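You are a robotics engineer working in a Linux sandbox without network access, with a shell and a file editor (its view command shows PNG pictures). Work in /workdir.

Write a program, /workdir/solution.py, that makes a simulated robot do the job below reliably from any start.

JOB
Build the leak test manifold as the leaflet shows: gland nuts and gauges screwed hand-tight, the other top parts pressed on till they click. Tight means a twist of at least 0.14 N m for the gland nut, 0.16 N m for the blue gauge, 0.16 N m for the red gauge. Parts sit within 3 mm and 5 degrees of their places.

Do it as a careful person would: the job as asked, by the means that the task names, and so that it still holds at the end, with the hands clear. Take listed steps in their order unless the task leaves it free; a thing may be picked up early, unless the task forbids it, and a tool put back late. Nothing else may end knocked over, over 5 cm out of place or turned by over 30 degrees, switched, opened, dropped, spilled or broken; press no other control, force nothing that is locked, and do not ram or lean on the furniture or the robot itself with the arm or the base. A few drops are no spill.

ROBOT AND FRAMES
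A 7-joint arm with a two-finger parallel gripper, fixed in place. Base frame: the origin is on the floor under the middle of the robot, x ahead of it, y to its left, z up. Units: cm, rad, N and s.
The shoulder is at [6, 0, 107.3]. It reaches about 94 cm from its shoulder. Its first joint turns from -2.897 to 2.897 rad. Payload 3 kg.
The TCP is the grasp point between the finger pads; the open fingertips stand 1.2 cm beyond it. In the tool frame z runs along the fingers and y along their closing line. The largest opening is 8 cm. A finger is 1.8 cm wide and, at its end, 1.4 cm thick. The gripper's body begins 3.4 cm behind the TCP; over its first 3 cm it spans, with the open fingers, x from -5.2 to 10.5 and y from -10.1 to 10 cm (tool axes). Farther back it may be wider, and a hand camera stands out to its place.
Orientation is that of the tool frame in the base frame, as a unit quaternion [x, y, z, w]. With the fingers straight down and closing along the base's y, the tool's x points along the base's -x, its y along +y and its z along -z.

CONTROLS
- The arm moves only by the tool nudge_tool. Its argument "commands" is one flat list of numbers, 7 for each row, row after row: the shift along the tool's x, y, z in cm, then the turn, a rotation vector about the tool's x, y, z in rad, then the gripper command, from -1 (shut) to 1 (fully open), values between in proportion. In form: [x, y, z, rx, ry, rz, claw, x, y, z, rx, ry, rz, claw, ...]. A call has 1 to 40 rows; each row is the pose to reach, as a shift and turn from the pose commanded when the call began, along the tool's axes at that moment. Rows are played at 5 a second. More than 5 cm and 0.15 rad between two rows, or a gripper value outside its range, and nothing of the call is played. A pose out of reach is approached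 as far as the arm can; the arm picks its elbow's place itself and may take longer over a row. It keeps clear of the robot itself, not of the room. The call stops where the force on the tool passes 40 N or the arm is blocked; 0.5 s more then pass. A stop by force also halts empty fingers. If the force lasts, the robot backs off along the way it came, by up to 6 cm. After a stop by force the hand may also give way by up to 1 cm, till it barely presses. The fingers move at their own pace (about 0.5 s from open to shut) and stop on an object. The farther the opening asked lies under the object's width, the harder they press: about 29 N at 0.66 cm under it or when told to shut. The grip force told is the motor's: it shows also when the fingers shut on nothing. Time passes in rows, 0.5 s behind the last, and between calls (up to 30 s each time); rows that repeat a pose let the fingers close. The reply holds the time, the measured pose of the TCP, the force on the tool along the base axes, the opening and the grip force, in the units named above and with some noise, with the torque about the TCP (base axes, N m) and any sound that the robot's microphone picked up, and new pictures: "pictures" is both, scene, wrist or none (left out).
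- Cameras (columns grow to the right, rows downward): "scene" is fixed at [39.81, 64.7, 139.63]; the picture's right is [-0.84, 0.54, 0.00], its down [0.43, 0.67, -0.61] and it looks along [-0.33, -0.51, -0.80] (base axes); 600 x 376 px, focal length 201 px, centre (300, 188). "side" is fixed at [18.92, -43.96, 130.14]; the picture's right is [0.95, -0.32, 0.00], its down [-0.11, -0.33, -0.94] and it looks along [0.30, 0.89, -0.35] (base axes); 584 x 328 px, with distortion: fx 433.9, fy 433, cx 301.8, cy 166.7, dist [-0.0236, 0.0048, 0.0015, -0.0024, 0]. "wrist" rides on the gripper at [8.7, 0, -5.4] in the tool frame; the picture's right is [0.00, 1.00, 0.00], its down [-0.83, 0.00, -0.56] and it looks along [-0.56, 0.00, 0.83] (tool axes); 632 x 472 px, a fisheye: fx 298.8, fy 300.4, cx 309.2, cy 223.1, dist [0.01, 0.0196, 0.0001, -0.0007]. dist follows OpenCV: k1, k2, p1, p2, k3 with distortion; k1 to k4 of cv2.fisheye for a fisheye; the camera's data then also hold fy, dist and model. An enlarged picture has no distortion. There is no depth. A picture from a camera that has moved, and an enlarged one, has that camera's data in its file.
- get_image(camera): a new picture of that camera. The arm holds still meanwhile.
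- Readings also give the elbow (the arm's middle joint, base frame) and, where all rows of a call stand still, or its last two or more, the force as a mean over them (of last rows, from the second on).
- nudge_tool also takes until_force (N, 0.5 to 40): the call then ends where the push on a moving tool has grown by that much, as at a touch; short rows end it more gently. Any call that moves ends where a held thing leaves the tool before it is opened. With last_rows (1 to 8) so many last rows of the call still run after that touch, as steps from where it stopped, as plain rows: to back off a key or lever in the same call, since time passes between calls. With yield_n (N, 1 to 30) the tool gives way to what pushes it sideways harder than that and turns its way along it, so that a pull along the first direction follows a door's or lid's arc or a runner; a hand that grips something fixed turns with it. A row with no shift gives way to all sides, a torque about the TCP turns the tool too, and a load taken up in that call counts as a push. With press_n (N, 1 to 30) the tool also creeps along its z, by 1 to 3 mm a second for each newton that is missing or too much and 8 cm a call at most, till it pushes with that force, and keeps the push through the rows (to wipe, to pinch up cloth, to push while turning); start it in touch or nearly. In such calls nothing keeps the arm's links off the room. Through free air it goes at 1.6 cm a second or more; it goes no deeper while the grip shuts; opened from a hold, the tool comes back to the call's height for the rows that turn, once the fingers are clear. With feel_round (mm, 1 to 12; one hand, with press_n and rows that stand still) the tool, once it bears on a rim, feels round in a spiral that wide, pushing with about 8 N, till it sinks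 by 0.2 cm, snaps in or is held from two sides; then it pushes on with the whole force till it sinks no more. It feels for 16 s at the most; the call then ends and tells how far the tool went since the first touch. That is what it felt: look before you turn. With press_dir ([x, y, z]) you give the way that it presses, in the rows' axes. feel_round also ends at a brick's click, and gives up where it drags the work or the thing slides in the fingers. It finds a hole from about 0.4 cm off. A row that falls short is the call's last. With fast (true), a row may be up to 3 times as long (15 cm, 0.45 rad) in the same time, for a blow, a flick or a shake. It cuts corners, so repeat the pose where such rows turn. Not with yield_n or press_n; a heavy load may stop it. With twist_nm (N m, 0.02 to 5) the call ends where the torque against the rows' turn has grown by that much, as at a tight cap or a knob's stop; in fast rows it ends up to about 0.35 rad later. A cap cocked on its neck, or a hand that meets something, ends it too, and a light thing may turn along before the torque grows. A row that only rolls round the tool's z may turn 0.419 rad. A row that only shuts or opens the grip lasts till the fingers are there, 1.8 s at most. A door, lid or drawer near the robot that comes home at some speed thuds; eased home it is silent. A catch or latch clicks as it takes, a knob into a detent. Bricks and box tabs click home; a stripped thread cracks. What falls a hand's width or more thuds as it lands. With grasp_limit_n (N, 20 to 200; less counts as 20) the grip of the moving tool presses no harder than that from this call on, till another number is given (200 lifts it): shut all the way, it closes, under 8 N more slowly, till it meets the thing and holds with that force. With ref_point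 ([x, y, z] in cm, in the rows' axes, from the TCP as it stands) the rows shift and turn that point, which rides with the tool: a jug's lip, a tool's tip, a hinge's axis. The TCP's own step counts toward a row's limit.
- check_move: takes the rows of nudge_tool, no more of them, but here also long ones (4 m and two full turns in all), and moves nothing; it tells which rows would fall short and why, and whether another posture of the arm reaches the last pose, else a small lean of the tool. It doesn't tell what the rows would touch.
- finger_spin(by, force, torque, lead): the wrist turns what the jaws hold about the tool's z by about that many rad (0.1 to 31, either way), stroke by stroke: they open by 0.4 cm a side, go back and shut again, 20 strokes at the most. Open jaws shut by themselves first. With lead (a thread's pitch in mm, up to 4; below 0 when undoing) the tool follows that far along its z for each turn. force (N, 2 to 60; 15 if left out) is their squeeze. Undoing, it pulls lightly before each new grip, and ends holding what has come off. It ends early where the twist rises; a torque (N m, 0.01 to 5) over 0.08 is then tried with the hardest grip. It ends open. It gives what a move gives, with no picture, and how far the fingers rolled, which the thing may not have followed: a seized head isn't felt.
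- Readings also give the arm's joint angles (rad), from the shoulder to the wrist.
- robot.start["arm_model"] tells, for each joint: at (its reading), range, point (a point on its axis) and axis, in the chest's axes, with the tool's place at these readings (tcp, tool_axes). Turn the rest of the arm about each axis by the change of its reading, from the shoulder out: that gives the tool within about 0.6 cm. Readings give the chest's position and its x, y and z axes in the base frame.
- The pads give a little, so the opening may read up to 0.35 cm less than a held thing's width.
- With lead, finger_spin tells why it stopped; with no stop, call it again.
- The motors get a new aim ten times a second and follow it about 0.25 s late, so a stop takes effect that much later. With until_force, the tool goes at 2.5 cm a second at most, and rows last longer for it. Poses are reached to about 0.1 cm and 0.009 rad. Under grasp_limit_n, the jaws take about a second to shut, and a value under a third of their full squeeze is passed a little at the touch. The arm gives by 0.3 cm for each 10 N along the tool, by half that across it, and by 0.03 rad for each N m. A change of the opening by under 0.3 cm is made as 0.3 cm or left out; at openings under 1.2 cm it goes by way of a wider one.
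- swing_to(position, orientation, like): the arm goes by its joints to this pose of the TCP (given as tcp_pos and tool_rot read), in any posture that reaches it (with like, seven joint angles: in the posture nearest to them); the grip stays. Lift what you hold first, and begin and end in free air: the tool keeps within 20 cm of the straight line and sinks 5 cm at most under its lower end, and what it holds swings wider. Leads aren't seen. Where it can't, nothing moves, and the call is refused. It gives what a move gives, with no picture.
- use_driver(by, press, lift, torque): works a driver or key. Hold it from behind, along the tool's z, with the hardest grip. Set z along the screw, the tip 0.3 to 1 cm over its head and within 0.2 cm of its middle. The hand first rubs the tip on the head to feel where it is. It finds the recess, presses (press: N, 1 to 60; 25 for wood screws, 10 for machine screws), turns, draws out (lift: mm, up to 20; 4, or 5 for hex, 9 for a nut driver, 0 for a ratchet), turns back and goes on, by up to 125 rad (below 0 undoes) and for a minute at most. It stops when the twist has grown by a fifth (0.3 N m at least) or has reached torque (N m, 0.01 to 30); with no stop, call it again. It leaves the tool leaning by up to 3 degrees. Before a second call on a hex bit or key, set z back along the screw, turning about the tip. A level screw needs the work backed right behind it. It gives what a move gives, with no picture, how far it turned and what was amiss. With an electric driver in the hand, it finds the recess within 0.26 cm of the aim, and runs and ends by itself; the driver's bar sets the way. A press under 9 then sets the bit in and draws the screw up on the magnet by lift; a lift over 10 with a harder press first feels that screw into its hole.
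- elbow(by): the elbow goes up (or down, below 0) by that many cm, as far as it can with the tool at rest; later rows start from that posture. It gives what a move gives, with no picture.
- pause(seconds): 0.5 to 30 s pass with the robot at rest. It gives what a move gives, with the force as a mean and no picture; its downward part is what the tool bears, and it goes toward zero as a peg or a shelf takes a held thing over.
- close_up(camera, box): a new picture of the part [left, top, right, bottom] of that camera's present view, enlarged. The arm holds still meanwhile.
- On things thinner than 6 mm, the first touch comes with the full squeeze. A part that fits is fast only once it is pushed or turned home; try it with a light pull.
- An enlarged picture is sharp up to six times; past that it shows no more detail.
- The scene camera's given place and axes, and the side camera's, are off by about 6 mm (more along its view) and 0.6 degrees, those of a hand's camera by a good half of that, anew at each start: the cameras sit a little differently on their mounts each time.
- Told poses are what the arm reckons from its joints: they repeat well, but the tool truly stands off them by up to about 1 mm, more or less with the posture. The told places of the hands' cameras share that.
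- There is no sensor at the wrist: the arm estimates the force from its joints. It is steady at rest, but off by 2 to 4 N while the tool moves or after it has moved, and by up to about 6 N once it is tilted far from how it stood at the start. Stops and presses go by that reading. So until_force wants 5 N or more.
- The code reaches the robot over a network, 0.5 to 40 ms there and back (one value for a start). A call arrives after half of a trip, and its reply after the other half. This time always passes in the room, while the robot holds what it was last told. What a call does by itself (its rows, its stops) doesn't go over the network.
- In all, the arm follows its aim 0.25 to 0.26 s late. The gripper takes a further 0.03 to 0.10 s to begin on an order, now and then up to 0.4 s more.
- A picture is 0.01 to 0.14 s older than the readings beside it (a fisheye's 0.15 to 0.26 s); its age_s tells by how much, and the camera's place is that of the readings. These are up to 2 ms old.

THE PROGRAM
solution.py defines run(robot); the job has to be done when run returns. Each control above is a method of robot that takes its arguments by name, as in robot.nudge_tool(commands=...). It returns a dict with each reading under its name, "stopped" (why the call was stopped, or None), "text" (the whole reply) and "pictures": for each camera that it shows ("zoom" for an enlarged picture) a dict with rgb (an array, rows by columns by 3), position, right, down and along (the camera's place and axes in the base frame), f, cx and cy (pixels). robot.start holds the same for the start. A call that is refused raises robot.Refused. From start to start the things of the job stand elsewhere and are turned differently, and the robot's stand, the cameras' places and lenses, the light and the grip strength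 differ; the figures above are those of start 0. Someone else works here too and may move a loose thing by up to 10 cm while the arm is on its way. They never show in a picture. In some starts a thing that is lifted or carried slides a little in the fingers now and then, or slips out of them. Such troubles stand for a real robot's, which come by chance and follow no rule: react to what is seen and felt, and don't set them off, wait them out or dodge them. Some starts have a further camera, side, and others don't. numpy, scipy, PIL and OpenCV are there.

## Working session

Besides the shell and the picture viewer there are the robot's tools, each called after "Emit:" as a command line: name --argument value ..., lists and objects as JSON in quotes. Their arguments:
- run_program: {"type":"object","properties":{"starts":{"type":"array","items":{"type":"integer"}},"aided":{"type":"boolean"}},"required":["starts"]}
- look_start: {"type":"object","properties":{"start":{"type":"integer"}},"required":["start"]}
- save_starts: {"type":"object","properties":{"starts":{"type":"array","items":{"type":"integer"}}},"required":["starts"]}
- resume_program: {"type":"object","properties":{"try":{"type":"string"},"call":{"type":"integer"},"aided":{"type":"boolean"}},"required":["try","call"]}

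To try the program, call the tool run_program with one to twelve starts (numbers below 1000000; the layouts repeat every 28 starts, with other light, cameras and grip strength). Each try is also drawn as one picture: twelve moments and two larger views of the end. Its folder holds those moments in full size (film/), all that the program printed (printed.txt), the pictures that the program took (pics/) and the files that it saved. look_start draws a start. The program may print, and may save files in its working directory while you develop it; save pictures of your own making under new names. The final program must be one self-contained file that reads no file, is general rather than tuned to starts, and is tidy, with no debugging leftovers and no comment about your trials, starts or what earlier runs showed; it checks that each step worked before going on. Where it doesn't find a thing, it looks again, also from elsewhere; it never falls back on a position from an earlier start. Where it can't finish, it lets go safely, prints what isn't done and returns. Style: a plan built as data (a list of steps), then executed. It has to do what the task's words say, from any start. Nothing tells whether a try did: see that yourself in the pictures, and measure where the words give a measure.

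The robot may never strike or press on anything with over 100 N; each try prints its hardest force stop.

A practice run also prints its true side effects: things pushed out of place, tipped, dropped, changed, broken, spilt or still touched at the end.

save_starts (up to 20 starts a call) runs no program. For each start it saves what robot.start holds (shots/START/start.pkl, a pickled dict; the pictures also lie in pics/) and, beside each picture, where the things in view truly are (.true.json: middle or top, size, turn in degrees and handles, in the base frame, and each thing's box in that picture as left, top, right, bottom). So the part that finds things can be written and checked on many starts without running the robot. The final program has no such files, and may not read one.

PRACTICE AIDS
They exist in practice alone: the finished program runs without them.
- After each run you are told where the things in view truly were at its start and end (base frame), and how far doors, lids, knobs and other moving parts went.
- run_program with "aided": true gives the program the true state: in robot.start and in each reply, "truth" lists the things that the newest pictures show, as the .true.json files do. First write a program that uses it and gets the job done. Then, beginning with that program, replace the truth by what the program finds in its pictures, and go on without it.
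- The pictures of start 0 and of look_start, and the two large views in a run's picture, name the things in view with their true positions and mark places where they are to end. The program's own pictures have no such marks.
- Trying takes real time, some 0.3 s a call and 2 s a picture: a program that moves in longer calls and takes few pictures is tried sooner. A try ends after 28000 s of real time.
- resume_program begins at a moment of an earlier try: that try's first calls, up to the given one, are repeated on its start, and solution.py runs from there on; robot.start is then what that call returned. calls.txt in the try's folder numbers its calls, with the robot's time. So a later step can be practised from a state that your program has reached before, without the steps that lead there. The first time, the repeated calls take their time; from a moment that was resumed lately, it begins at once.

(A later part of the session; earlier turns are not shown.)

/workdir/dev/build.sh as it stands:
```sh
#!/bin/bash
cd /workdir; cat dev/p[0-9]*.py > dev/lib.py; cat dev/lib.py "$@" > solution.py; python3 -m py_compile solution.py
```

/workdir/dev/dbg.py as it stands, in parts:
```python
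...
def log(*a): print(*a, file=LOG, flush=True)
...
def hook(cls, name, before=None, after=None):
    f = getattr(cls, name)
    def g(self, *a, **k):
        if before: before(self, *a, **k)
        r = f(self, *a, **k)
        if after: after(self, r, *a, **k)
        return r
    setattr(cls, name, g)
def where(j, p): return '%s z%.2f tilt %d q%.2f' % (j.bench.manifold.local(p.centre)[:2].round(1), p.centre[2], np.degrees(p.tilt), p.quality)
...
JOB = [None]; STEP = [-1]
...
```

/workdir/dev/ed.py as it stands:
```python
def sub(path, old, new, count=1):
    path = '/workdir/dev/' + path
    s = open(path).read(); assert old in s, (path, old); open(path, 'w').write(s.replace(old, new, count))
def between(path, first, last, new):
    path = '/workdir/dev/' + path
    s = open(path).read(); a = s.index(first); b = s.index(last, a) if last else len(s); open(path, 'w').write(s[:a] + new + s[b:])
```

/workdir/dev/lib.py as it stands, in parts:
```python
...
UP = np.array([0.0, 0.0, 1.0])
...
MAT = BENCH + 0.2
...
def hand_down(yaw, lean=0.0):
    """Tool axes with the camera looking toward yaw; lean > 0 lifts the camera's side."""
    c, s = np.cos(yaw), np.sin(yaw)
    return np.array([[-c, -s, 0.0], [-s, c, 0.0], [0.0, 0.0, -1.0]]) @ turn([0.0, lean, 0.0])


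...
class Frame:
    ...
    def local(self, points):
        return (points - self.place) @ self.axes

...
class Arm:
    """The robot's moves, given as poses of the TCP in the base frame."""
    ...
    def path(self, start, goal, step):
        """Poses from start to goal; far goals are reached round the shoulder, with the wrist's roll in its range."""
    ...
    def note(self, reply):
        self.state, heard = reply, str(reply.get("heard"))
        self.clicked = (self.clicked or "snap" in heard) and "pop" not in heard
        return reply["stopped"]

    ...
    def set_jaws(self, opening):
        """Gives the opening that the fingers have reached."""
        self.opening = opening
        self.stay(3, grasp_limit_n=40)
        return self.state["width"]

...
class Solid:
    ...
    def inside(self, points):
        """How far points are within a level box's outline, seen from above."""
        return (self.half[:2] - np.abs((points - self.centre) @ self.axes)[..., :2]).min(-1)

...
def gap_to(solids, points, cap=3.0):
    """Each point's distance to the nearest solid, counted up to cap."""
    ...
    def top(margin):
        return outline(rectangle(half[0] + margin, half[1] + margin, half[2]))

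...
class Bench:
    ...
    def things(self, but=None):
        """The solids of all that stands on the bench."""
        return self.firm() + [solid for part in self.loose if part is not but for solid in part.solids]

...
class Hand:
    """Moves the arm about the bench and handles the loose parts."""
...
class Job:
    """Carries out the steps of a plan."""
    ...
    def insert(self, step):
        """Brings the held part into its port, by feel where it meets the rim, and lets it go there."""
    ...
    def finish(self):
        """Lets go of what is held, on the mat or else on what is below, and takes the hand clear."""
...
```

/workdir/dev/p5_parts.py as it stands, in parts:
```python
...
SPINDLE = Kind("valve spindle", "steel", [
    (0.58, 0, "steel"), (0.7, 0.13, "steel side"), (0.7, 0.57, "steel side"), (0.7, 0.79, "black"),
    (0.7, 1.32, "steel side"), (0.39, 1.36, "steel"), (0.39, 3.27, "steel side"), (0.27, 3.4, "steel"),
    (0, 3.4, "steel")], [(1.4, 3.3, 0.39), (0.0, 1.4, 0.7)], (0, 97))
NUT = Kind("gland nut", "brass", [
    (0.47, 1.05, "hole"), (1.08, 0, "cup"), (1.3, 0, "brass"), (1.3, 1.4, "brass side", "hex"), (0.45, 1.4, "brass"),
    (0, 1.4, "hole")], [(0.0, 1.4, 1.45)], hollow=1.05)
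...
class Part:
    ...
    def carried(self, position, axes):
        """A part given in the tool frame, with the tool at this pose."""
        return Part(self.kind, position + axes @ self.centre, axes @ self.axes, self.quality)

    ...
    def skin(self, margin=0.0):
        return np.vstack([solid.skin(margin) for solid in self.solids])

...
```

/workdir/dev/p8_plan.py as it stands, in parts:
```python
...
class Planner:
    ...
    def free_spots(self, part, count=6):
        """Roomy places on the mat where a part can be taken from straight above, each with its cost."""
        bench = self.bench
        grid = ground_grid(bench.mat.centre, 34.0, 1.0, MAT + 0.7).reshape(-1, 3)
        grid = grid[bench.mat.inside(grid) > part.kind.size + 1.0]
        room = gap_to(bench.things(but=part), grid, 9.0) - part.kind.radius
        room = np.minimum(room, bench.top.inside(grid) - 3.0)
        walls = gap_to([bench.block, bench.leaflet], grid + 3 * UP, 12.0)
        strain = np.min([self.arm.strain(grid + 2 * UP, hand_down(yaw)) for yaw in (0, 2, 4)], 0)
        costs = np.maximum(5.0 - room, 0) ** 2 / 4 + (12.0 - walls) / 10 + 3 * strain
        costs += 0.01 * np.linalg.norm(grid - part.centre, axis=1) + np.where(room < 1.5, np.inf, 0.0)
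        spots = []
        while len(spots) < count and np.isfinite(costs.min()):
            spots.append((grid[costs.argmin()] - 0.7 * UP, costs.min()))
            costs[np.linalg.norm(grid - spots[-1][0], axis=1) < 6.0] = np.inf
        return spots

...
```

```bash
cd /workdir && cat > dev/inj.py <<'E'


# ---- dev only: opens the jaws at random points of a carry, to exercise the recovery
RATE = 0.27
RNG = np.random.default_rng()
INJ = dict(leg=None, n=0, pending=None)
_travel = Hand.travel
def travel(self, position, axes):
    INJ['leg'] = None
    if self.held is not None and INJ['pending'] is None and RNG.random() < RATE:
        INJ['leg'] = RNG.choice([0, 1, 1, 1, 2]); INJ['n'] = 0
    try: return _travel(self, position, axes)
    finally: INJ['leg'] = None
Hand.travel = travel
_play = Arm.play
def play(self, poses, **options):
    if INJ['leg'] is None: return _play(self, poses, **options)
    INJ['n'] += 1
    if INJ['n'] <= INJ['leg']: return _play(self, poses, **options)
    INJ['leg'] = None; hand = JOB[0].hand
    k = RNG.integers(max(len(poses) - 1, 1)); poses = (list(poses) + [poses[-1]] * 2)[:k + 2]
    p0, r0 = self.position, self.axes
    rows = [[*((p - p0) @ r0), *Rotation.from_matrix(r0.T @ r).as_rotvec(), -1 if i < k else min(hand.width + 2.0, 8) / 4 - 1] for i, (p, r) in enumerate(poses)]
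    self.note(self.robot.nudge_tool(commands=np.ravel(rows).tolist()))
    part = hand.held.carried(*poses[k]); b = hand.bench
    log('  DROP %s at %s height %.1f tilt %d' % (part.kind.name, b.manifold.local(part.centre)[:2].round(1), part.skin()[:, 2].min() - MAT, np.degrees(part.tilt)), self.state.get('heard', ''))
    self.set_jaws(0.0); INJ['pending'] = part
    return 'the held thing left the tool'
Arm.play = play
def b_pick2(hand, part, m):
    p = INJ['pending']
    if p is not None and p.kind is part.kind:
        log('  LANDED %s at %s z %.1f tilt %d went %.1f' % (part.kind.name, hand.bench.manifold.local(part.centre)[:2].round(1), part.centre[2], np.degrees(part.tilt), np.hypot(*(part.centre - p.centre)[:2])))
        INJ['pending'] = None
hook(Hand, 'pick', b_pick2)
_carry = Job.carry_out
def carry_out(self, step):
    INJ['pending'] = None
    try: _carry(self, step)
    except Failure as f:
        print('FAILED', step.kind.name, f); log('FAILED', step.kind.name, f); self.finish(); self.bench.steps.remove(step); self.bench.lost.pop(step.kind, None)
        if step.kind in (SPINDLE, NUT): raise
Job.carry_out = carry_out
_print = print
def print(*a, **k):
    if not str(a[0]).startswith('Setback'): _print(*a, **k)
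E
python - <<'E'
import sys; sys.path.insert(0,'dev')
from ed import sub
sub('p8_plan.py', """        room = gap_to(bench.things(but=part), grid, 9.0) - part.kind.radius
        room = np.minimum(room, bench.top.inside(grid) - 3.0)
        walls = gap_to([bench.block, bench.leaflet], grid + 3 * UP, 12.0)
        strain = np.min([self.arm.strain(grid + 2 * UP, hand_down(yaw)) for yaw in (0, 2, 4)], 0)
        costs = np.maximum(5.0 - room, 0) ** 2 / 4 + (12.0 - walls) / 10 + 3 * strain
""", """        room = gap_to(bench.things(but=part), grid, 9.0) - part.kind.radius
        walls, edge = gap_to([bench.block, bench.leaflet], grid + 3 * UP, 12.0), bench.top.inside(grid)
        strain = np.min([self.arm.strain(grid + 2 * UP, hand_down(yaw)) for yaw in (0, 2, 4)], 0)
        costs = np.maximum(5.0 - room, 0) ** 2 / 4 + (12.0 - walls) / 10 + np.maximum(14.0 - edge, 0) ** 2 / 30 + 3 * strain
""")
sub('p8_plan.py', "np.where(room < 1.5, np.inf, 0.0)", "np.where((room < 1.5) | (edge < 4.5), np.inf, 0.0)")
sub('p8_plan.py', "Roomy places on the mat where a part can be taken from straight above, each with its cost.", "Roomy places on the mat, well within the bench's edge, where a part can be taken from above; with costs.")
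E
dev/build.sh dev/dbg.py dev/inj.py; cat dev/p5_parts.py | sed -n 1,163p
```

```text
class Kind:
    """A part's shape: its outline from the middle of its foot to the middle of its top.

    Each entry is (radius, height, material of the piece that ends there); hexagonal pieces have "hex" added.
    The keys are the materials that give it away.
    The waists are the stretches that the fingers may take: (from height, to height, radius).
    """

    def __init__(self, name, keys, entries, waists, tilts=(0, 90, 180), hollow=0.0):
        self.name, self.keys, self.waists, self.tilts = name, keys.split(), waists, np.radians(tilts)
        self.profile = np.array([(0.0, hollow)] + [entry[:2] for entry in entries])
        self.materials = [entry[2] for entry in entries]
        hexagonal = np.array([len(entry) > 3 for entry in entries])
        self.hexagonal = np.r_[hexagonal, False] | np.r_[False, hexagonal]
        self.radius, self.height = self.profile.max(0)
        self.size = np.hypot(self.radius, self.height / 2)
        angles = np.linspace(0, 2 * np.pi, 36, endpoint=False)[:, None] + [0.0, 0.01]
        radii = self.profile[:, :1, None] / np.where(self.hexagonal[:, None, None], np.cos(wrap(angles, np.pi / 3)), 1)
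        heights = self.profile[:, 1:, None] - self.height / 2 + 0 * radii
        self.rims = np.stack([radii * np.cos(angles), radii * np.sin(angles), heights], -1)
        self.drums, widest = [], radii.max((1, 2))
        for k in np.flatnonzero(np.diff(self.profile[:, 1]) > 0.06):
            (low, high), radius = self.profile[k:k + 2, 1], widest[k:k + 2].max()
            if self.drums and abs(radius - self.drums[-1][2]) < 0.11:
                low, _, before = self.drums.pop()
                radius = max(radius, before)
            self.drums.append((low, high, radius))

    def rest_height(self, tilt):
        """How high the middle is when the part rests with this tilt."""
        radii, heights = self.profile.T
        return np.max(radii * abs(np.sin(tilt)) - (heights - self.height / 2) * np.cos(tilt))


def gauge(colour):
    return Kind(colour + " gauge", colour, [
        (0.6, 0, "brass"), (0.6, 0.9, "brass side"), (0.7, 0.9, "brass"), (0.7, 1.9, "brass side"), (2.3, 1.9, colour),
        (2.6, 2.2, colour), (2.6, 4.25, colour), (2.5, 4.36, colour), (2.22, 4.36, colour), (2.2, 4.2, colour),
        (0, 4.2, "white")], [(2.2, 4.25, 2.6)], (0, 46, 90, 180))


def coupler(colour, radius):
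    return Kind(colour + " coupler", colour, [
        (radius - 0.55, 0, "hole"), (radius, 0, "steel side"), (radius, 1.6, "steel side"), (radius - 0.04, 1.6, "steel side"),
        (radius - 0.04, 3.65, colour), (radius - 0.3, 3.9, colour), (0.53, 3.9, colour), (0.53, 4.6, "brass side"),
        (0, 4.6, "brass")], [(0.0, 3.65, radius)], (0, 90))


def handwheel(colour):
    return Kind(colour + " handwheel", colour, [
        (0.42, 0, "hole"), (0.85, 0, colour), (0.85, 0.8, colour), (1.8, 0.8, colour), (1.8, 1.85, colour),
        (1.61, 2.0, colour), (0.47, 2.0, colour), (0.47, 2.05, "steel"), (0, 2.05, "steel")],
        [(0.8, 1.85, 1.8)], (0, 45, 90, 180))


SEAT = Kind("valve seat", "white", [
    (0.3, 0, "hole"), (0.6, 0, "white"), (0.7, 0.1, "white side"), (0.7, 1.1, "white side"), (0.6, 1.2, "white"),
    (0.32, 1.2, "white"), (0, 1.2, "hole")], [(0.0, 1.2, 0.7)], (0, 90))
SPINDLE = Kind("valve spindle", "steel", [
    (0.58, 0, "steel"), (0.7, 0.13, "steel side"), (0.7, 0.57, "steel side"), (0.7, 0.79, "black"),
    (0.7, 1.32, "steel side"), (0.39, 1.36, "steel"), (0.39, 3.27, "steel side"), (0.27, 3.4, "steel"),
    (0, 3.4, "steel")], [(1.4, 3.3, 0.39), (0.0, 1.4, 0.7)], (0, 97))
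NUT = Kind("gland nut", "brass", [
    (0.47, 1.05, "hole"), (1.08, 0, "cup"), (1.3, 0, "brass"), (1.3, 1.4, "brass side", "hex"), (0.45, 1.4, "brass"),
    (0, 1.4, "hole")], [(0.0, 1.4, 1.45)], hollow=1.05)
STRAINER = Kind("gauze strainer", "brass gauze", [
    (0.85, 0, "brass"), (0.9, 0.15, "brass side"), (0.9, 2.05, "gauze"), (0.87, 2.2, "brass side"),
    (0.68, 2.2, "brass"), (0, 2.2, "inside")], [(0.0, 2.2, 0.9)])
VENT = Kind("safety vent", "green", [
    (0.45, 0, "brass"), (0.45, 0.9, "brass side"), (0.75, 0.9, "brass side"), (0.75, 1.75, "brass side", "hex"),
    (0.73, 1.75, "brass side"), (0.73, 3.55, "green"), (0.58, 3.7, "green"), (0, 3.7, "green")], [(0.9, 3.55, 0.8)])
RING = Kind("sight ring", "black", [
    (1.25, 0, "hole"), (1.6, 0, "black"), (1.66, 0.1, "black"), (1.66, 1.3, "black"), (1.55, 1.4, "black"),
    (0.96, 1.4, "black"), (0, 1.4, "glass")], [(0.0, 1.4, 1.66)])
GAUGES = [gauge("blue"), gauge("red")]
COUPLERS = [coupler("blue", 1.2), coupler("red", 1.35)]
HANDWHEELS = [handwheel("blue"), handwheel("yellow"), handwheel("red")]
KINDS = [SEAT, SPINDLE, NUT, STRAINER, VENT, RING, *GAUGES, *COUPLERS, *HANDWHEELS]


class Part:
    """A part with its middle and its axes, of which the third runs from foot to top."""

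    def __init__(self, kind, centre, axes, quality=0.0):
        self.kind, self.centre, self.axes, self.quality = kind, np.asarray(centre, float), axes, quality

    @property
    def tilt(self):
        return angle_between(self.axes[:, 2], UP)

    def at(self, points):
        return self.centre + points @ self.axes.T

    def moved(self, shift, rotation=(0, 0, 0)):
        return Part(self.kind, self.centre + shift, turn(rotation) @ self.axes, self.quality)

    def carried(self, position, axes):
        """A part given in the tool frame, with the tool at this pose."""
        return Part(self.kind, position + axes @ self.centre, axes @ self.axes, self.quality)

    def in_tool(self, position, axes):
        return self.carried(-position @ axes, axes.T)

    @cached_property
    def solids(self):
        return [Solid(self.at(UP * (low + high - self.kind.height) / 2), self.axes, (radius, (high - low) / 2))
                for low, high, radius in self.kind.drums]

    def skin(self, margin=0.0):
        return np.vstack([solid.skin(margin) for solid in self.solids])

    def paint(self, view, corner, shape):
        """A picture of which piece of the outline (from 1 on) is seen at each pixel."""
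        rims = np.round((view.project(self.at(self.kind.rims[:, :, 0])) - corner) * 16).astype(np.int32)
        level = (view.origin - self.centre) @ self.axes[:, 2] + self.kind.height / 2
        below = self.kind.profile[:-1, 1] + self.kind.profile[1:, 1] < 2 * level
        canvas = np.zeros(shape, np.uint8)
        for k in [*np.flatnonzero(below), *np.flatnonzero(~below)[::-1]]:
            cv2.fillConvexPoly(canvas, cv2.convexHull(rims[k:k + 2].reshape(-1, 2)), int(k) + 1, shift=4)
        return canvas

    def edges(self, view, hidden=None):
        """The rims and outlines that the picture should show, in the part's own frame."""
        rims = self.kind.rims
        eye = (view.origin - self.centre) @ self.axes
        sideways = (rims[:, :, 0, :2] @ [-eye[1], eye[0]]) / (eye[:2] @ eye[:2] - rims[:, :, 0, :2] @ eye[:2] + 1e-6)
        curves, owners = [rims[1:-1].reshape(-1, 2, 3)], [np.repeat(np.arange(1, len(rims) - 1), 36)]
        for k in np.flatnonzero(np.diff(self.kind.profile[:, 1]) > 0.2):
            if np.hypot(*eye[:2]) > 1.5 * self.kind.radius:
                for side in (sideways[k].argmin(), sideways[k].argmax()):
                    count = int(np.linalg.norm(rims[k + 1, side, 0] - rims[k, side, 0]) * 8) + 1
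                    curves.append(outline(rims[k:k + 2, side, 0], count)[:count])
                    owners.append(np.full(count, k + 0.5))
        curve, owners = np.concatenate(curves), np.concatenate(owners)
        pixels = view.project(self.at(curve))
        across = 1.5 * unit(pixels[:, 1] - pixels[:, 0])[:, ::-1] * [1, -1]
        pieces = self.paint(view, 0, view.rgb.shape[:2])
        one, other = (sample(pieces, np.round(pixels[:, 0] + way * across)) for way in (-1, 1))
        seen = (one != other) & (np.minimum(np.abs(one - 0.5 - owners), np.abs(other - 0.5 - owners)) < 0.6)
        if hidden is not None:
            seen &= sample(hidden.astype(np.uint8), pixels[:, 0]) == 0
        return curve[seen & view.sees(self.at(curve[:, 0]), 3)]


def fit_part(view, part, hidden, loose, reaches):
    """The part moved onto the picture's edges; loose tells how freely it may shift and turn on each axis."""
    pixel, change = view.pixel(part.centre), np.zeros(6)
    for reach in np.maximum(np.array(reaches) / pixel, 1.5):
        curve = part.moved(change[:3], change[3:]).edges(view, hidden)
        if len(curve) < 12:
            break
        edges = find_edges(view, part.moved(change[:3], change[3:]).at(curve), reach)
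        scale = max(0.5, reach / 4)
        change = solve(lambda x: np.r_[edge_misses(view, part.moved(x[:3], x[3:]).at(curve), edges) / scale,
                                       np.tile(0.5 * x / loose, 8)], change, 1.0)
    return part.moved(change[:3], change[3:])


def part_support(view, part, hidden, within):
    curve = part.edges(view, hidden)
    return edge_support(view, part.at(curve), max(within / view.pixel(part.centre), 0.6)) if len(curve) > 12 else 0.0
```

Emit:
run_program --starts '[19,20,21,22,23,24,25,26]' --aided true

```text
start 19: the program ran to its end; ended at 1248 s after 673 calls; force stops 0; side effects: none; picture: runs/028_start19/film.png
truly, at the start (base frame, cm): valve seat middle [45.2, 63.9, 84.8], turned -146.0 degrees; valve spindle middle [38.5, 36.9, 85.9], turned 116.0 degrees; valve seat middle [52.1, 41.1, 84.8], turned 168.0 degrees; valve spindle middle [49.2, 44.5, 85.9], turned 78.0 degrees; valve seat middle [66.1, 62.5, 84.8], turned 167.0 degrees; valve spindle middle [40.9, 65.7, 85.9], turned -86.0 degrees; gauze strainer middle [53.3, 69.9, 85.3], turned -33.0 degrees; gland nut middle [42.5, 44.4, 84.9], turned -132.0 degrees; gland nut middle [49.8, 58.7, 84.9], turned -17.0 degrees; gland nut middle [59.4, 63.4, 84.9], turned 178.0 degrees; sight ring middle [67.0, 56.4, 84.9], turned -27.0 degrees; safety vent middle [67.5, 33.0, 84.9], turned -81.0 degrees; blue gauge middle [62.6, 15.7, 86.4], turned -169.0 degrees; red gauge middle [46.5, 30.3, 86.4], turned -29.0 degrees; blue coupler middle [42.3, 49.5, 85.4], turned 171.0 degrees; red coupler middle [48.9, 49.2, 85.5], turned -157.0 degrees
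truly, at the end (base frame, cm): valve seat middle [47.6, 59.5, 84.8], turned 66.0 degrees; valve spindle middle [44.0, 61.1, 84.8], turned -45.0 degrees; valve seat middle [56.7, 33.0, 87.4], turned -23.0 degrees; valve spindle middle [50.7, 46.4, 84.8], turned 163.0 degrees; valve seat middle [56.7, 42.0, 87.4], turned 7.0 degrees; valve spindle middle [48.8, 36.7, 84.8], turned -161.0 degrees; gauze strainer middle [53.3, 69.9, 85.3], turned -33.0 degrees; gland nut middle [42.5, 44.4, 84.9], turned -132.0 degrees; gland nut middle [49.8, 58.7, 84.9], turned -17.0 degrees; gland nut middle [59.4, 63.4, 84.9], turned 178.0 degrees; sight ring middle [67.0, 56.4, 84.9], turned -27.0 degrees; safety vent middle [67.5, 33.0, 84.9], turned -81.0 degrees; blue gauge middle [62.6, 15.7, 86.4], turned -169.0 degrees; red gauge middle [46.5, 30.3, 86.4], turned -29.0 degrees; blue coupler middle [42.3, 49.5, 85.4], turned 171.0 degrees; red coupler middle [48.8, 49.4, 85.5], turned 113.0 degrees
FAILED valve seat there were too many setbacks
FAILED valve spindle there were too many setbacks
Not done, as there were too many setbacks: valve spindle, valve spindle, gland nut, gland nut, gland nut, gauze strainer, safety vent, sight ring, blue gauge, red gauge, blue coupler, red coupler, blue handwheel, yellow handwheel, red handwheel

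start 20: the program ran to its end; ended at 3344 s after 1718 calls; force stops 0; side effects: none; picture: runs/028_start20/film.png
truly, at the start (base frame, cm): valve seat middle [41.5, 51.6, 84.8], turned -96.0 degrees; valve spindle middle [54.5, 67.1, 85.9], turned 127.0 degrees; valve seat middle [60.7, 62.8, 84.8], turned -26.0 degrees; valve spindle middle [42.9, 30.2, 85.9], turned 152.0 degrees; valve seat middle [55.0, 61.9, 84.8], turned 125.0 degrees; valve spindle middle [63.8, 41.0, 85.9], turned 78.0 degrees; gauze strainer middle [43.6, 55.2, 85.3], turned -117.0 degrees; gland nut middle [44.6, 45.3, 84.9], turned -167.0 degrees; gland nut middle [38.6, 66.1, 84.9], turned 39.0 degrees; gland nut middle [45.2, 72.2, 84.9], turned -13.0 degrees; sight ring middle [37.8, 45.8, 84.9], turned -132.0 degrees; safety vent middle [59.1, 9.9, 84.7], turned 94.0 degrees; blue gauge middle [36.3, 35.3, 86.4], turned -112.0 degrees; red gauge middle [55.4, 24.6, 86.0], turned 35.0 degrees; blue coupler middle [31.9, 53.0, 85.4], turned 134.0 degrees; red coupler middle [49.1, 62.7, 85.5], turned -8.0 degrees
truly, at the end (base frame, cm): 
FAILED red gauge there were too many setbacks
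The manifold is built.

start 21: the program ran to its end; ended at 2165 s after 1059 calls; force stops 0; side effects: none; picture: runs/028_start21/film.png
truly, at the start (base frame, cm): valve seat middle [49.7, 55.4, 84.8], turned 57.0 degrees; valve spindle middle [45.6, 53.9, 85.9], turned 135.0 degrees; valve seat middle [48.4, 47.5, 84.8], turned -19.0 degrees; valve spindle middle [67.5, 25.8, 85.9], turned 98.0 degrees; valve seat middle [49.0, 59.0, 84.8], turned 94.0 degrees; valve spindle middle [68.8, 42.7, 85.9], turned 19.0 degrees; gauze strainer middle [41.5, 37.1, 85.3], turned -120.0 degrees; gland nut middle [67.1, 31.2, 84.9], turned -8.0 degrees; gland nut middle [43.8, 48.8, 84.9], turned -146.0 degrees; gland nut middle [63.0, 62.9, 84.9], turned -63.0 degrees; sight ring middle [47.2, 34.5, 84.9], turned 37.0 degrees; safety vent middle [44.8, 24.8, 84.9], turned -84.0 degrees; blue gauge middle [67.8, 12.6, 86.4], turned -86.0 degrees; red gauge middle [58.6, 23.1, 86.0], turned -37.0 degrees; blue coupler middle [56.0, 59.8, 85.4], turned 35.0 degrees; red coupler middle [54.3, 69.4, 85.5], turned -16.0 degrees
truly, at the end (base frame, cm): valve seat middle [56.7, 51.0, 87.4], turned 57.0 degrees; valve spindle middle [56.7, 33.0, 89.7], turned 138.0 degrees; valve seat middle [56.7, 33.0, 87.4], turned -34.0 degrees; valve spindle middle [56.7, 51.0, 89.7], turned 97.0 degrees; valve seat middle [56.7, 42.0, 87.4], turned 85.0 degrees; valve spindle middle [56.7, 42.0, 89.7], turned 16.0 degrees; gauze strainer middle [62.3, 42.0, 87.9], turned 82.0 degrees; gland nut middle [56.7, 42.0, 89.3], turned -149.0 degrees; gland nut middle [56.7, 51.0, 89.3], turned -91.0 degrees; sight ring middle [62.3, 42.0, 89.3], turned -43.0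 degrees; safety vent middle [56.7, 37.5, 89.6], turned -72.0 degrees; blue gauge middle [62.3, 47.8, 89.9], turned -83.0 degrees; red gauge middle [62.3, 36.2, 89.9], turned -32.0 degrees; blue coupler middle [62.3, 53.3, 90.9], turned 153.0 degrees; red coupler middle [62.3, 30.7, 90.9], turned 98.0 degrees; blue handwheel middle [56.7, 51.0, 91.0], turned 168.0 degrees
The manifold is built.

start 22: the program ran to its end; ended at 2025 s after 1011 calls; force stops 0; side effects: tm wheel on the floor; picture: runs/028_start22/film.png
truly, at the start (base frame, cm): valve seat middle [42.2, 23.4, 84.8], turned -92.0 degrees; valve spindle middle [64.1, 23.5, 85.9], turned 3.0 degrees; valve seat middle [31.3, 29.5, 84.8], turned 32.0 degrees; valve spindle middle [38.8, 37.6, 85.9], turned -8.0 degrees; valve seat middle [66.9, 36.6, 84.8], turned -135.0 degrees; valve spindle middle [71.6, 51.5, 85.9], turned -140.0 degrees; gauze strainer middle [36.3, 25.0, 85.3], turned -177.0 degrees; gland nut middle [37.5, 32.4, 84.9], turned 88.0 degrees; gland nut middle [59.1, 52.0, 84.9], turned -143.0 degrees; gland nut middle [39.5, 41.5, 84.9], turned -92.0 degrees; sight ring middle [31.4, 36.0, 84.9], turned 60.0 degrees; safety vent middle [69.8, 26.8, 84.9], turned -69.0 degrees; blue gauge middle [81.3, 29.7, 86.4], turned 6.0 degrees; red gauge middle [77.0, 49.6, 86.0], turned -12.0 degrees; blue coupler middle [55.2, 28.7, 85.4], turned 156.0 degrees; red coupler middle [34.5, 43.6, 85.5], turned -2.0 degrees
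truly, at the end (base frame, cm): valve seat middle [49.0, 41.7, 87.4], turned -91.0 degrees; valve spindle middle [49.0, 41.7, 89.7], turned 7.0 degrees; valve seat middle [67.0, 41.7, 87.4], turned -99.0 degrees; valve spindle middle [58.0, 41.7, 89.7], turned -105.0 degrees; valve seat middle [58.0, 41.7, 87.4], turned -128.0 degrees; valve spindle middle [67.0, 41.7, 89.7], turned -173.0 degrees; gauze strainer middle [58.0, 47.3, 87.9], turned -175.0 degrees; gland nut middle [58.0, 41.7, 89.3], turned 91.0 degrees; gland nut middle [67.0, 41.7, 89.3], turned -120.0 degrees; gland nut middle [49.0, 41.7, 89.3], turned -91.0 degrees; sight ring middle [58.0, 47.3, 89.3], turned 60.0 degrees; safety vent middle [62.5, 41.7, 89.6], turned -165.0 degrees; blue gauge middle [52.2, 47.3, 89.9], turned -1.0 degrees; red gauge middle [63.8, 47.3, 89.9], turned -45.0 degrees; blue coupler middle [46.7, 47.3, 90.9], turned -32.0 degrees; red coupler middle [69.3, 47.3, 90.9], turned -34.0 degrees
FAILED red handwheel no red handwheel is to be seen
The manifold is built.

start 23: the program ran to its end; ended at 1113 s after 647 calls; force stops 0; side effects: none; picture: runs/028_start23/film.png
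truly, at the start (base frame, cm): valve seat middle [73.1, 59.5, 84.8], turned -96.0 degrees; valve spindle middle [64.5, 37.1, 85.9], turned -127.0 degrees; valve spindle middle [53.3, 52.1, 85.9], turned 155.0 degrees; valve seat middle [64.5, 14.4, 84.8], turned -112.0 degrees; valve spindle middle [59.3, 28.4, 85.9], turned 22.0 degrees; gauze strainer middle [62.3, 47.1, 85.3], turned 163.0 degrees; gland nut middle [62.8, 58.8, 84.9], turned -22.0 degrees; gland nut middle [66.3, 29.2, 84.9], turned 120.0 degrees; gland nut middle [56.0, 7.2, 84.9], turned -146.0 degrees; sight ring middle [56.0, 34.3, 84.9], turned -97.0 degrees; safety vent middle [79.1, 2.5, 84.9], turned -49.0 degrees; blue gauge middle [74.3, 15.6, 86.4], turned -168.0 degrees; red gauge middle [84.7, 13.0, 86.2], turned 178.0 degrees; blue coupler middle [69.5, 48.7, 85.4], turned 178.0 degrees; red coupler middle [82.6, 19.9, 85.5], turned -97.0 degrees; blue handwheel middle [57.0, 58.3, 85.2], turned 102.0 degrees
truly, at the end (base frame, cm): valve seat middle [71.7, 32.0, 87.4], turned -169.0 degrees; valve spindle middle [71.7, 41.0, 89.7], turned -128.0 degrees; valve spindle middle [63.0, 35.8, 85.9], turned 112.0 degrees; valve seat middle [71.7, 41.0, 87.4], turned -112.0 degrees; valve spindle middle [71.7, 32.0, 89.7], turned 23.0 degrees; gauze strainer middle [62.3, 47.1, 85.3], turned 163.0 degrees; gland nut middle [62.8, 58.8, 84.9], turned -22.0 degrees; gland nut middle [64.0, 30.9, 84.9], turned 104.0 degrees; gland nut middle [56.0, 7.2, 84.9], turned -146.0 degrees; sight ring middle [56.0, 34.3, 84.9], turned -97.0 degrees; safety vent middle [79.1, 2.5, 84.9], turned -49.0 degrees; blue gauge middle [70.3, 13.1, 87.2], turned 171.0 degrees; red gauge middle [59.0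, 40.9, 86.4], turned 178.0 degrees; blue coupler middle [69.5, 48.7, 85.4], turned 178.0 degrees; red coupler middle [60.9, 52.9, 85.6], turned -39.0 degrees; blue handwheel middle [57.0, 58.3, 85.2], turned 102.0 degrees
FAILED valve seat no valve seat is to be seen
FAILED valve spindle there were too many setbacks
Not done, as there were too many setbacks: gland nut, gland nut, gland nut, gauze strainer, safety vent, sight ring, blue gauge, red gauge, blue coupler, red coupler, blue handwheel, yellow handwheel, red handwheel

start 24: the program ran to its end; ended at 1572 s after 730 calls; force stops 0; side effects: none; picture: runs/028_start24/film.png
truly, at the start (base frame, cm): valve seat middle [55.5, 61.4, 84.8], turned 143.0 degrees; valve spindle middle [47.2, 30.2, 85.9], turned -77.0 degrees; valve seat middle [40.9, 17.4, 84.8], turned -4.0 degrees; valve spindle middle [68.6, 37.8, 85.9], turned -89.0 degrees; valve seat middle [41.7, 22.4, 84.8], turned -53.0 degrees; valve spindle middle [47.9, 46.7, 85.9], turned -52.0 degrees; gauze strainer middle [41.7, 35.1, 85.3], turned -83.0 degrees; gland nut middle [50.0, 56.5, 84.9], turned 103.0 degrees; gland nut middle [47.0, 26.1, 84.9], turned -19.0 degrees; gland nut middle [37.1, 22.7, 84.9], turned -144.0 degrees; sight ring middle [38.6, 29.8, 84.9], turned 27.0 degrees; safety vent middle [46.9, 34.6, 84.9], turned -68.0 degrees; blue gauge middle [58.2, 19.8, 86.0], turned -165.0 degrees; red gauge middle [50.2, 5.4, 85.8], turned -71.0 degrees; blue coupler middle [42.6, 41.2, 85.4], turned -101.0 degrees; red coupler middle [47.9, 50.9, 85.5], turned 2.0 degrees
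truly, at the end (base frame, cm): valve seat middle [56.7, 28.0, 87.4], turned 136.0 degrees; valve spindle middle [56.7, 28.0, 89.7], turned -76.0 degrees; valve seat middle [56.7, 37.0, 87.4], turned -4.0 degrees; valve spindle middle [56.7, 46.0, 89.7], turned -83.0 degrees; valve seat middle [56.7, 46.0, 87.4], turned -54.0 degrees; valve spindle middle [56.7, 37.0, 89.7], turned -52.0 degrees; gauze strainer middle [62.3, 37.0, 87.9], turned -99.0 degrees; gland nut middle [56.7, 37.0, 89.3], turned 105.0 degrees; gland nut middle [56.7, 46.0, 89.3], turned -14.0 degrees; gland nut middle [56.7, 28.0, 89.3], turned -151.0 degrees; sight ring middle [62.3, 37.0, 89.3], turned 28.0 degrees; safety vent middle [56.7, 32.5, 89.6], turned 33.0 degrees; blue gauge middle [62.3, 42.8, 89.9], turned 112.0 degrees; red gauge middle [62.3, 31.2, 89.9], turned 27.0 degrees; blue coupler middle [62.3, 48.3, 90.9], turned 155.0 degrees; red coupler middle [62.3, 25.7, 90.9], turned 143.0 degrees
The manifold is built.

start 25: the program ran to its end; ended at 2525 s after 1190 calls; force stops 1, the hardest at 40 N; side effects: none; picture: runs/028_start25/film.png
truly, at the start (base frame, cm): valve seat middle [26.5, 38.9, 84.8], turned -75.0 degrees; valve spindle middle [37.4, 23.1, 85.9], turned -71.0 degrees; valve seat middle [32.2, 24.8, 84.8], turned -77.0 degrees; valve spindle middle [26.2, 33.0, 85.9], turned 157.0 degrees; valve spindle middle [35.6, 20.0, 85.9], turned 61.0 degrees; gauze strainer middle [9.3, 39.1, 85.3], turned -52.0 degrees; gland nut middle [30.4, 56.7, 84.9], turned 15.0 degrees; gland nut middle [12.8, 50.8, 84.9], turned -126.0 degrees; gland nut middle [50.2, 28.6, 84.9], turned 83.0 degrees; sight ring middle [16.4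, 40.9, 84.9], turned 9.0 degrees; safety vent middle [31.5, 30.0, 84.9], turned 107.0 degrees; blue gauge middle [59.0, 20.1, 86.4], turned 53.0 degrees; red gauge middle [45.3, 20.4, 86.4], turned 119.0 degrees; blue coupler middle [5.0, 45.0, 85.4], turned 152.0 degrees; red coupler middle [22.9, 52.7, 85.5], turned -124.0 degrees; blue handwheel middle [24.7, 61.0, 85.2], turned -162.0 degrees
truly, at the end (base frame, cm): valve seat middle [28.8, 44.3, 87.4], turned -70.0 degrees; valve spindle middle [41.5, 31.6, 89.7], turned -88.0 degrees; valve seat middle [35.2, 38.0, 87.4], turned -76.0 degrees; valve spindle middle [28.8, 44.3, 89.7], turned 156.0 degrees; valve spindle middle [35.2, 38.0, 89.7], turned 60.0 degrees; gauze strainer middle [39.1, 41.9, 87.9], turned 138.0 degrees; gland nut middle [28.8, 44.3, 89.3], turned 15.0 degrees; gland nut middle [35.2, 38.0, 89.3], turned -135.0 degrees; gland nut middle [41.5, 31.6, 89.3], turned 107.0 degrees; sight ring middle [39.1, 41.9, 89.3], turned 8.0 degrees; safety vent middle [38.3, 34.8, 89.6], turned 107.0 degrees; blue gauge middle [35.0, 46.0, 89.9], turned 75.0 degrees; red gauge middle [43.2, 37.8, 89.9], turned 140.0 degrees; blue coupler middle [31.1, 49.9, 90.9], turned 59.0 degrees; red coupler middle [47.1, 33.9, 90.9], turned 85.0 degrees; blue handwheel middle [28.8, 44.3, 91.0], turned -160.0 degrees
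The manifold is built.

start 26: the program ran to its end; ended at 2369 s after 1206 calls; force stops 0; side effects: none; picture: runs/028_start26/film.png
truly, at the start (base frame, cm): valve seat middle [63.2, 29.2, 84.8], turned 124.0 degrees; valve spindle middle [70.4, -1.0, 85.9], turned 138.0 degrees; valve seat middle [60.5, 12.0, 84.8], turned -105.0 degrees; valve spindle middle [73.1, -2.7, 85.9], turned 45.0 degrees; valve seat middle [78.0, 17.0, 84.8], turned -14.0 degrees; valve spindle middle [87.7, 3.7, 85.9], turned 57.0 degrees; gauze strainer middle [43.8, 19.4, 85.3], turned 129.0 degrees; gland nut middle [50.3, 8.9, 84.9], turned -76.0 degrees; gland nut middle [50.3, 24.3, 84.9], turned -38.0 degrees; gland nut middle [53.1, 31.9, 84.9], turned 87.0 degrees; sight ring middle [59.2, 34.4, 84.9], turned -79.0 degrees; safety vent middle [62.7, 0.5, 84.9], turned 38.0 degrees; blue gauge middle [68.3, -8.9, 86.4], turned -153.0 degrees; red gauge middle [97.2, -0.5, 86.4], turned 57.0 degrees; blue coupler middle [54.5, 13.6, 85.4], turned 164.0 degrees; red coupler middle [54.1, 2.7, 85.5], turned 171.0 degrees
truly, at the end (base frame, cm): valve spindle middle [76.9, 3.3, 89.7], turned 137.0 degrees; valve seat middle [64.1, 16.0, 87.4], turned -109.0 degrees; valve spindle middle [64.2, 16.1, 89.7], turned 45.0 degrees; valve spindle middle [70.5, 9.7, 89.7], turned 39.0 degrees; gauze strainer middle [74.5, 13.6, 87.9], turned 128.0 degrees; gland nut middle [76.9, 3.3, 89.3], turned -91.0 degrees; gland nut middle [70.5, 9.7, 89.3], turned -29.0 degrees; gland nut middle [64.1, 16.1, 89.3], turned 89.0 degrees; sight ring middle [74.5, 13.6, 89.3], turned -80.0 degrees; safety vent middle [73.7, 6.5, 89.6], turned 103.0 degrees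; blue gauge middle [70.4, 17.7, 89.9], turned -148.0 degrees; red gauge middle [78.6, 9.5, 89.9], turned 95.0 degrees; blue coupler middle [66.5, 21.6, 90.9], turned -96.0 degrees; red coupler middle [82.4, 5.7, 90.9], turned 65.0 degrees; blue handwheel middle [64.1, 16.1, 91.0], turned 144.0 degrees; yellow handwheel middle [70.5, 9.7, 91.0], turned -61.0 degrees
The manifold is built.
```

```bash
cd /workdir; for s in 19 20 21 22 23 24 25 26; do echo "-- $s"; grep -E "DROP|LANDED|FAILED" runs/028_start$s/log.txt | sed 's/valve //; s/gland //; s/ handwheel/ wheel/' | awk '/DROP/{if(l)print l; l=$0; next} /LANDED/{sub(/.* at /,""); l=l" -> "$0; next} {l=l" "$0} END{print l}' | sed 's/  DROP //; s/height/h/; s/ \+/ /g' | cut -c1-150; done
```

```text
-- 19
seat at [ 0.8 -7.4] h 4.3 tilt 0 -> [ 0.9 -7.4] z 84.8 tilt 0 went 0.1
seat at [-13. -14.5] h 6.4 tilt 0 -> [-21.9 -14.3] z 84.8 tilt 0 went 8.9
seat at [-11.2 -11. ] h 6.6 tilt 0 -> [-11.7 -12.5] z 84.8 tilt 0 went 1.6
seat at [-9. -2.8] h 6.7 tilt 0 FAILED seat there were too many setbacks
seat at [-2.2 -4.8] h 6.6 tilt 0 -> [ 1. -7.1] z 84.8 tilt 0 went 3.9
seat at [ 0. -2.8] h 6.6 tilt 0 -> [-7.1 -6.9] z 84.9 tilt 90 went 8.2
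seat at [-11.1 -9.1] h 6.6 tilt 0 -> [-13.6 -11. ] z 84.8 tilt 0 went 3.1
seat at [-19. -15.6] h 6.3 tilt 66 -> [-27.6 -14. ] z 84.8 tilt 0 went 8.8
seat at [-19. -15.5] h 2.0 tilt 0 -> [-19.2 -15.7] z 84.9 tilt 91 went 0.3
spindle at [ 4. -11.4] h 4.2 tilt 0 -> [ -2.6 -10.3] z 85.9 tilt 1 went 6.6
spindle at [-9. -2.8] h 6.7 tilt 0 -> [ 4. -11.3] z 85.9 tilt 0 went 15.5
spindle at [-11.7 -4.8] h 7.2 tilt 0 -> [-9.1 2.4] z 89.2 tilt 92 went 7.6 FAILED spindle there were too many setbacks
spindle at [ 3. -12.5] h 4.3 tilt 0 
-- 20
seat at [-19.8 0.5] h 4.3 tilt 0 -> [-20.7 6.2] z 84.8 tilt 0 went 5.8
spindle at [ 9. -2.8] h 6.6 tilt 0 -> [10.2 -9.1] z 84.9 tilt 97 went 6.5
spindle at [-19.1 -12.6] h 4.3 tilt 97 -> [-19.1 -12.5] z 84.8 tilt 96 went 0.1
spindle at [-3.2 -5.8] h 8.0 tilt 0 -> [ -5.4 -13.7] z 84.8 tilt 96 went 8.2
spindle at [ -9.5 -13.2] h 6.5 tilt 96 -> [ -8.7 -13. ] z 84.8 tilt 96 went 0.8
spindle at [-13.2 -13.3] h 6.4 tilt 100 -> [-12.9 -13.5] z 84.8 tilt 97 went 0.3
spindle at [-19.2 -12.9] h 4.6 tilt 0 -> [-19.1 -13. ] z 85.9 tilt 0 went 0.1
red gauge at [13.9 1.5] h 7.4 tilt 33 -> [19.2 5.2] z 86.4 tilt 179 went 6.5
red gauge at [19.3 5.2] h 7.3 tilt 179 -> [19.2 5.2] z 86.4 tilt 178 went 0.1
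red wheel at [ 16.8 -14.6] h 6.5 tilt 0 -> [ 16.9 -14.5] z 85.2 tilt 0 went 0.1
blue wheel at [ -7.1 -13.7] h 6.5 tilt 0 -> [ -6.2 -14.2] z 85.2 tilt 0 went 1.1 FAILED red gauge there were too many setbacks
-- 21
gauze strainer at [ 2.1 -6.2] h 10.0 tilt 0 thud -> [ 3.3 -8.6] z 85.1 tilt 89 went 2.7
safety vent at [ 14.8 -12.8] h 2.0 tilt 0 thud -> [ 14.7 -12.8] z 86.1 tilt 0 went 0.1
safety vent at [ 14.7 -12.9] h 6.5 tilt 0 -> [ 14.7 -12.8] z 86.1 tilt 0 went 0.0
safety vent at [10.6 -8.8] h 6.5 tilt 0 -> [10.3 -9.8] z 84.9 tilt 89 went 1.0
sight ring at [-0. 2.8] h 6.4 tilt 0 -> [0.1 2.8] z 89.4 tilt 4 went 0.1
sight ring at [-5.9 -0. ] h 10.0 tilt 0 -> [-9. -1.2] z 90.3 tilt 61 went 3.3
sight ring at [-0. 2.8] h 10.0 tilt 0 -> [-7.1 2.7] z 89.3 tilt 178 went 7.1
sight ring at [-0. 2.8] h 8.2 tilt 0 -> [5.2 4.5] z 89.3 tilt 177 went 5.5
sight ring at [-0. 2.8] h 10.0 tilt 0 -> [-2.7 1. ] z 89.3 tilt 1 went 3.3
-- 22
seat at [-9. -2.8] h 6.6 tilt 0 -> [-15.8 -21.1] z 84.8 tilt 0 went 19.6
seat at [-15.8 -21.2] h 4.3 tilt 0 -> [-15.8 -21.2] z 84.8 tilt 0 went 0.0
spindle at [ 3.1 -5.8] h 6.6 tilt 0 -> [ 6.1 -21.1] z 85.9 tilt 0 went 15.6
spindle at [-8.7 -7. ] h 6.6 tilt 0 -> [-11.5 -8.3] z 85.9 tilt 1 went 3.1
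spindle at [ 6.5 -11.3] h 6.5 tilt 97 -> [ 6.7 -11.3] z 84.8 tilt 96 went 0.1
nut at [-20.8 1.7] h 4.3 tilt 0 -> [-20.5 1.5] z 84.9 tilt 1 went 0.4
nut at [1. 7.4] h 6.5 tilt 0 -> [1.1 7.5] z 84.9 tilt 0 went 0.2
red gauge at [-23.1 -12.3] h 8.1 tilt 0 -> [-23.1 -12.3] z 86.4 tilt 0 went 0.0
blue coupler at [-22.9 -12.5] h 4.2 tilt 0 -> [-21.8 -15.6] z 85.4 tilt 88 went 3.3
red coupler at [-22.9 -0.6] h 4.8 tilt 86 -> [-22.5 -0.6] z 85.6 tilt 90 went 0.4
red coupler at [-22.5 -3.7] h 7.0 tilt 69 -> [-29. -1.1] z 85.6 tilt 88 went 6.9
red coupler at [-29. -1.1] h 5.0 tilt 88 -> [-29. -1.1] z 85.6 tilt 89 went 0.0
yellow wheel at [ 2.9 -11.6] h 7.1 tilt 0 -> [ 3.9 -14.5] z 85.2 tilt 0 went 3.0
red wheel at [-7. -7.6] h 10.0 tilt 0 thud -> [-10. -8.6] z 85.2 tilt 0 went 3.2
red wheel at [ 9. -2.8] h 10.0 tilt 0 FAILED red wheel no red handwheel is to be seen
-- 23
blue gauge at [13.9 -6. ] h 6.5 tilt 0 FAILED seat no valve seat is to be seen
spindle at [ 2.6 -12.2] h 6.6 tilt 0 -> [ 3.2 -14.6] z 85.9 tilt 0 went 2.5
spindle at [15. -9.3] h 6.7 tilt 0 -> [12.9 -7.4] z 85.9 tilt 0 went 2.9
spindle at [-11. -9.5] h 4.3 tilt 0 -> [-11.2 -9.6] z 85.9 tilt 0 went 0.2
spindle at [ -4. -11.5] h 2.0 tilt 0 FAILED spindle there were too many setbacks
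-- 24
seat at [-18.2 -3.5] h 6.5 tilt 0 -> [ 14.6 -17.9] z 84.8 tilt 0 went 35.8
red gauge at [31.5 -9.6] h 9.6 tilt 48 -> [31.5 -9.3] z 85.9 tilt 46 went 0.3
red gauge at [-23.1 -11.3] h 10.0 tilt 0 -> [-23.3 -11.4] z 86.4 tilt 0 went 0.2
blue coupler at [ -4.2 -16.9] h 7.9 tilt 87 -> [ -4.4 -16.7] z 85.4 tilt 88 went 0.3
blue coupler at [-19.3 -12.5] h 6.1 tilt 23 -> [-16.6 -12.2] z 85.4 tilt 90 went 2.8
blue coupler at [-16.6 -12.2] h 4.9 tilt 89 -> [-17.3 -12.1] z 85.4 tilt 87 went 0.7
red coupler at [-20. -11.3] h 6.5 tilt 89 -> [-23.8 -16.2] z 85.5 tilt 88 went 6.2
-- 25
spindle at [ 6.3 -9.3] h 6.6 tilt 0 -> [ -2.9 -12.6] z 85.9 tilt 1 went 9.7
nut at [14.6 -0.3] h 7.2 tilt 0 -> [16.9 8. ] z 84.9 tilt 177 went 8.6
gauze strainer at [-19.3 -19.9] h 10.0 tilt 0 -> [-19.4 -19.8] z 85.3 tilt 0 went 0.1
gauze strainer at [-15.2 -11.5] h 10.0 tilt 0 thud -> [-20.3 -15.1] z 85.1 tilt 90 went 6.2
gauze strainer at [-5.9 2.8] h 8.0 tilt 0 -> [-8.6 0.1] z 89.5 tilt 89 went 3.8
gauze strainer at [-17.8 1.1] h 8.0 tilt 0 -> [-19.1 0.8] z 85.3 tilt 0 went 1.4
safety vent at [ 4.5 -2.8] h 5.9 tilt 0 -> [ 6.3 -4.1] z 89.4 tilt 87 went 2.2
safety vent at [-16.4 0.4] h 10.1 tilt 95 thud -> [-17.8 7.7] z 85.0 tilt 89 went 7.4
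safety vent at [-20.7 4. ] h 9.5 tilt 68 thud -> [-16.4 -1.6] z 85.0 tilt 89 went 7.1
safety vent at [-22.9 -2.2] h 4.8 tilt 84 -> [-22.7 -2. ] z 85.0 tilt 88 went 0.3
safety vent at [-10. -0.5] h 10.0 tilt 0 -> [-8. 0.5] z 89.3 tilt 86 went 2.2
blue gauge at [23.3 3.2] h 7.9 tilt 0 -> [25.2 2.7] z 87.1 tilt 0 went 2.0
yellow wheel at [ 17.9 -15.6] h 6.8 tilt 0 -> [ 19.3 -17.5] z 85.3 tilt 0 went 2.4
-- 26
seat at [-19. 5.7] h 5.1 tilt 0 -> [-19.5 4.7] z 84.9 tilt 93 went 1.1
seat at [-21.3 -12.1] h 7.5 tilt 49 -> [-16.7 -13.8] z 84.9 tilt 90 went 4.9
seat at [-12.7 -11.8] h 6.5 tilt 90 -> [ -8.7 -13.1] z 84.9 tilt 89 went 4.2
nut at [-22.2 -16. ] h 4.2 tilt 0 -> [-24.7 -6.9] z 84.9 tilt 0 went 9.4
nut at [-2. -4.7] h 8.0 tilt 0 -> [-0.3 -9.3] z 84.9 tilt 177 went 4.9
safety vent at [ 4.5 -2.8] h 8.1 tilt 0 thud -> [-1.7 -6.8] z 85.0 tilt 88 went 7.4
safety vent at [-24.2 -13.9] h 6.7 tilt 17 -> [-21.6 -13.1] z 84.9 tilt 89 went 2.7
safety vent at [-24.7 -14.3] h 6.4 tilt 89 -> [-21.6 -12.3] z 84.9 tilt 87 went 3.8
safety vent at [-24.9 -14.3] h 10.0 tilt 0 -> [-24.7 -14.2] z 86.1 tilt 0 went 0.2
safety vent at [-24.8 -14.3] h 7.4 tilt 0 -> [-24.8 -14.4] z 86.1 tilt 0 went 0.1
blue coupler at [-18.8 -9.9] h 7.9 tilt 90 -> [-18.7 -9.3] z 85.4 tilt 85 went 0.6
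blue coupler at [-21.9 -11.6] h 5.8 tilt 16 -> [-21.8 -10.1] z 86.5 tilt 0 went 1.4
yellow wheel at [11.8 -8.4] h 7.7 tilt 0 -> [13.4 -9.2] z 85.2 tilt 0 went 1.7
yellow wheel at [-9.7 -6.8] h 8.4 tilt 0 -> [-12.1 -7.7] z 85.2 tilt 0 went 2.6
red wheel at [ 3.9 -11.2] h 5.0 tilt 0 -> [ 3.8 -11. ] z 85.2 tilt 0 went 0.2
```

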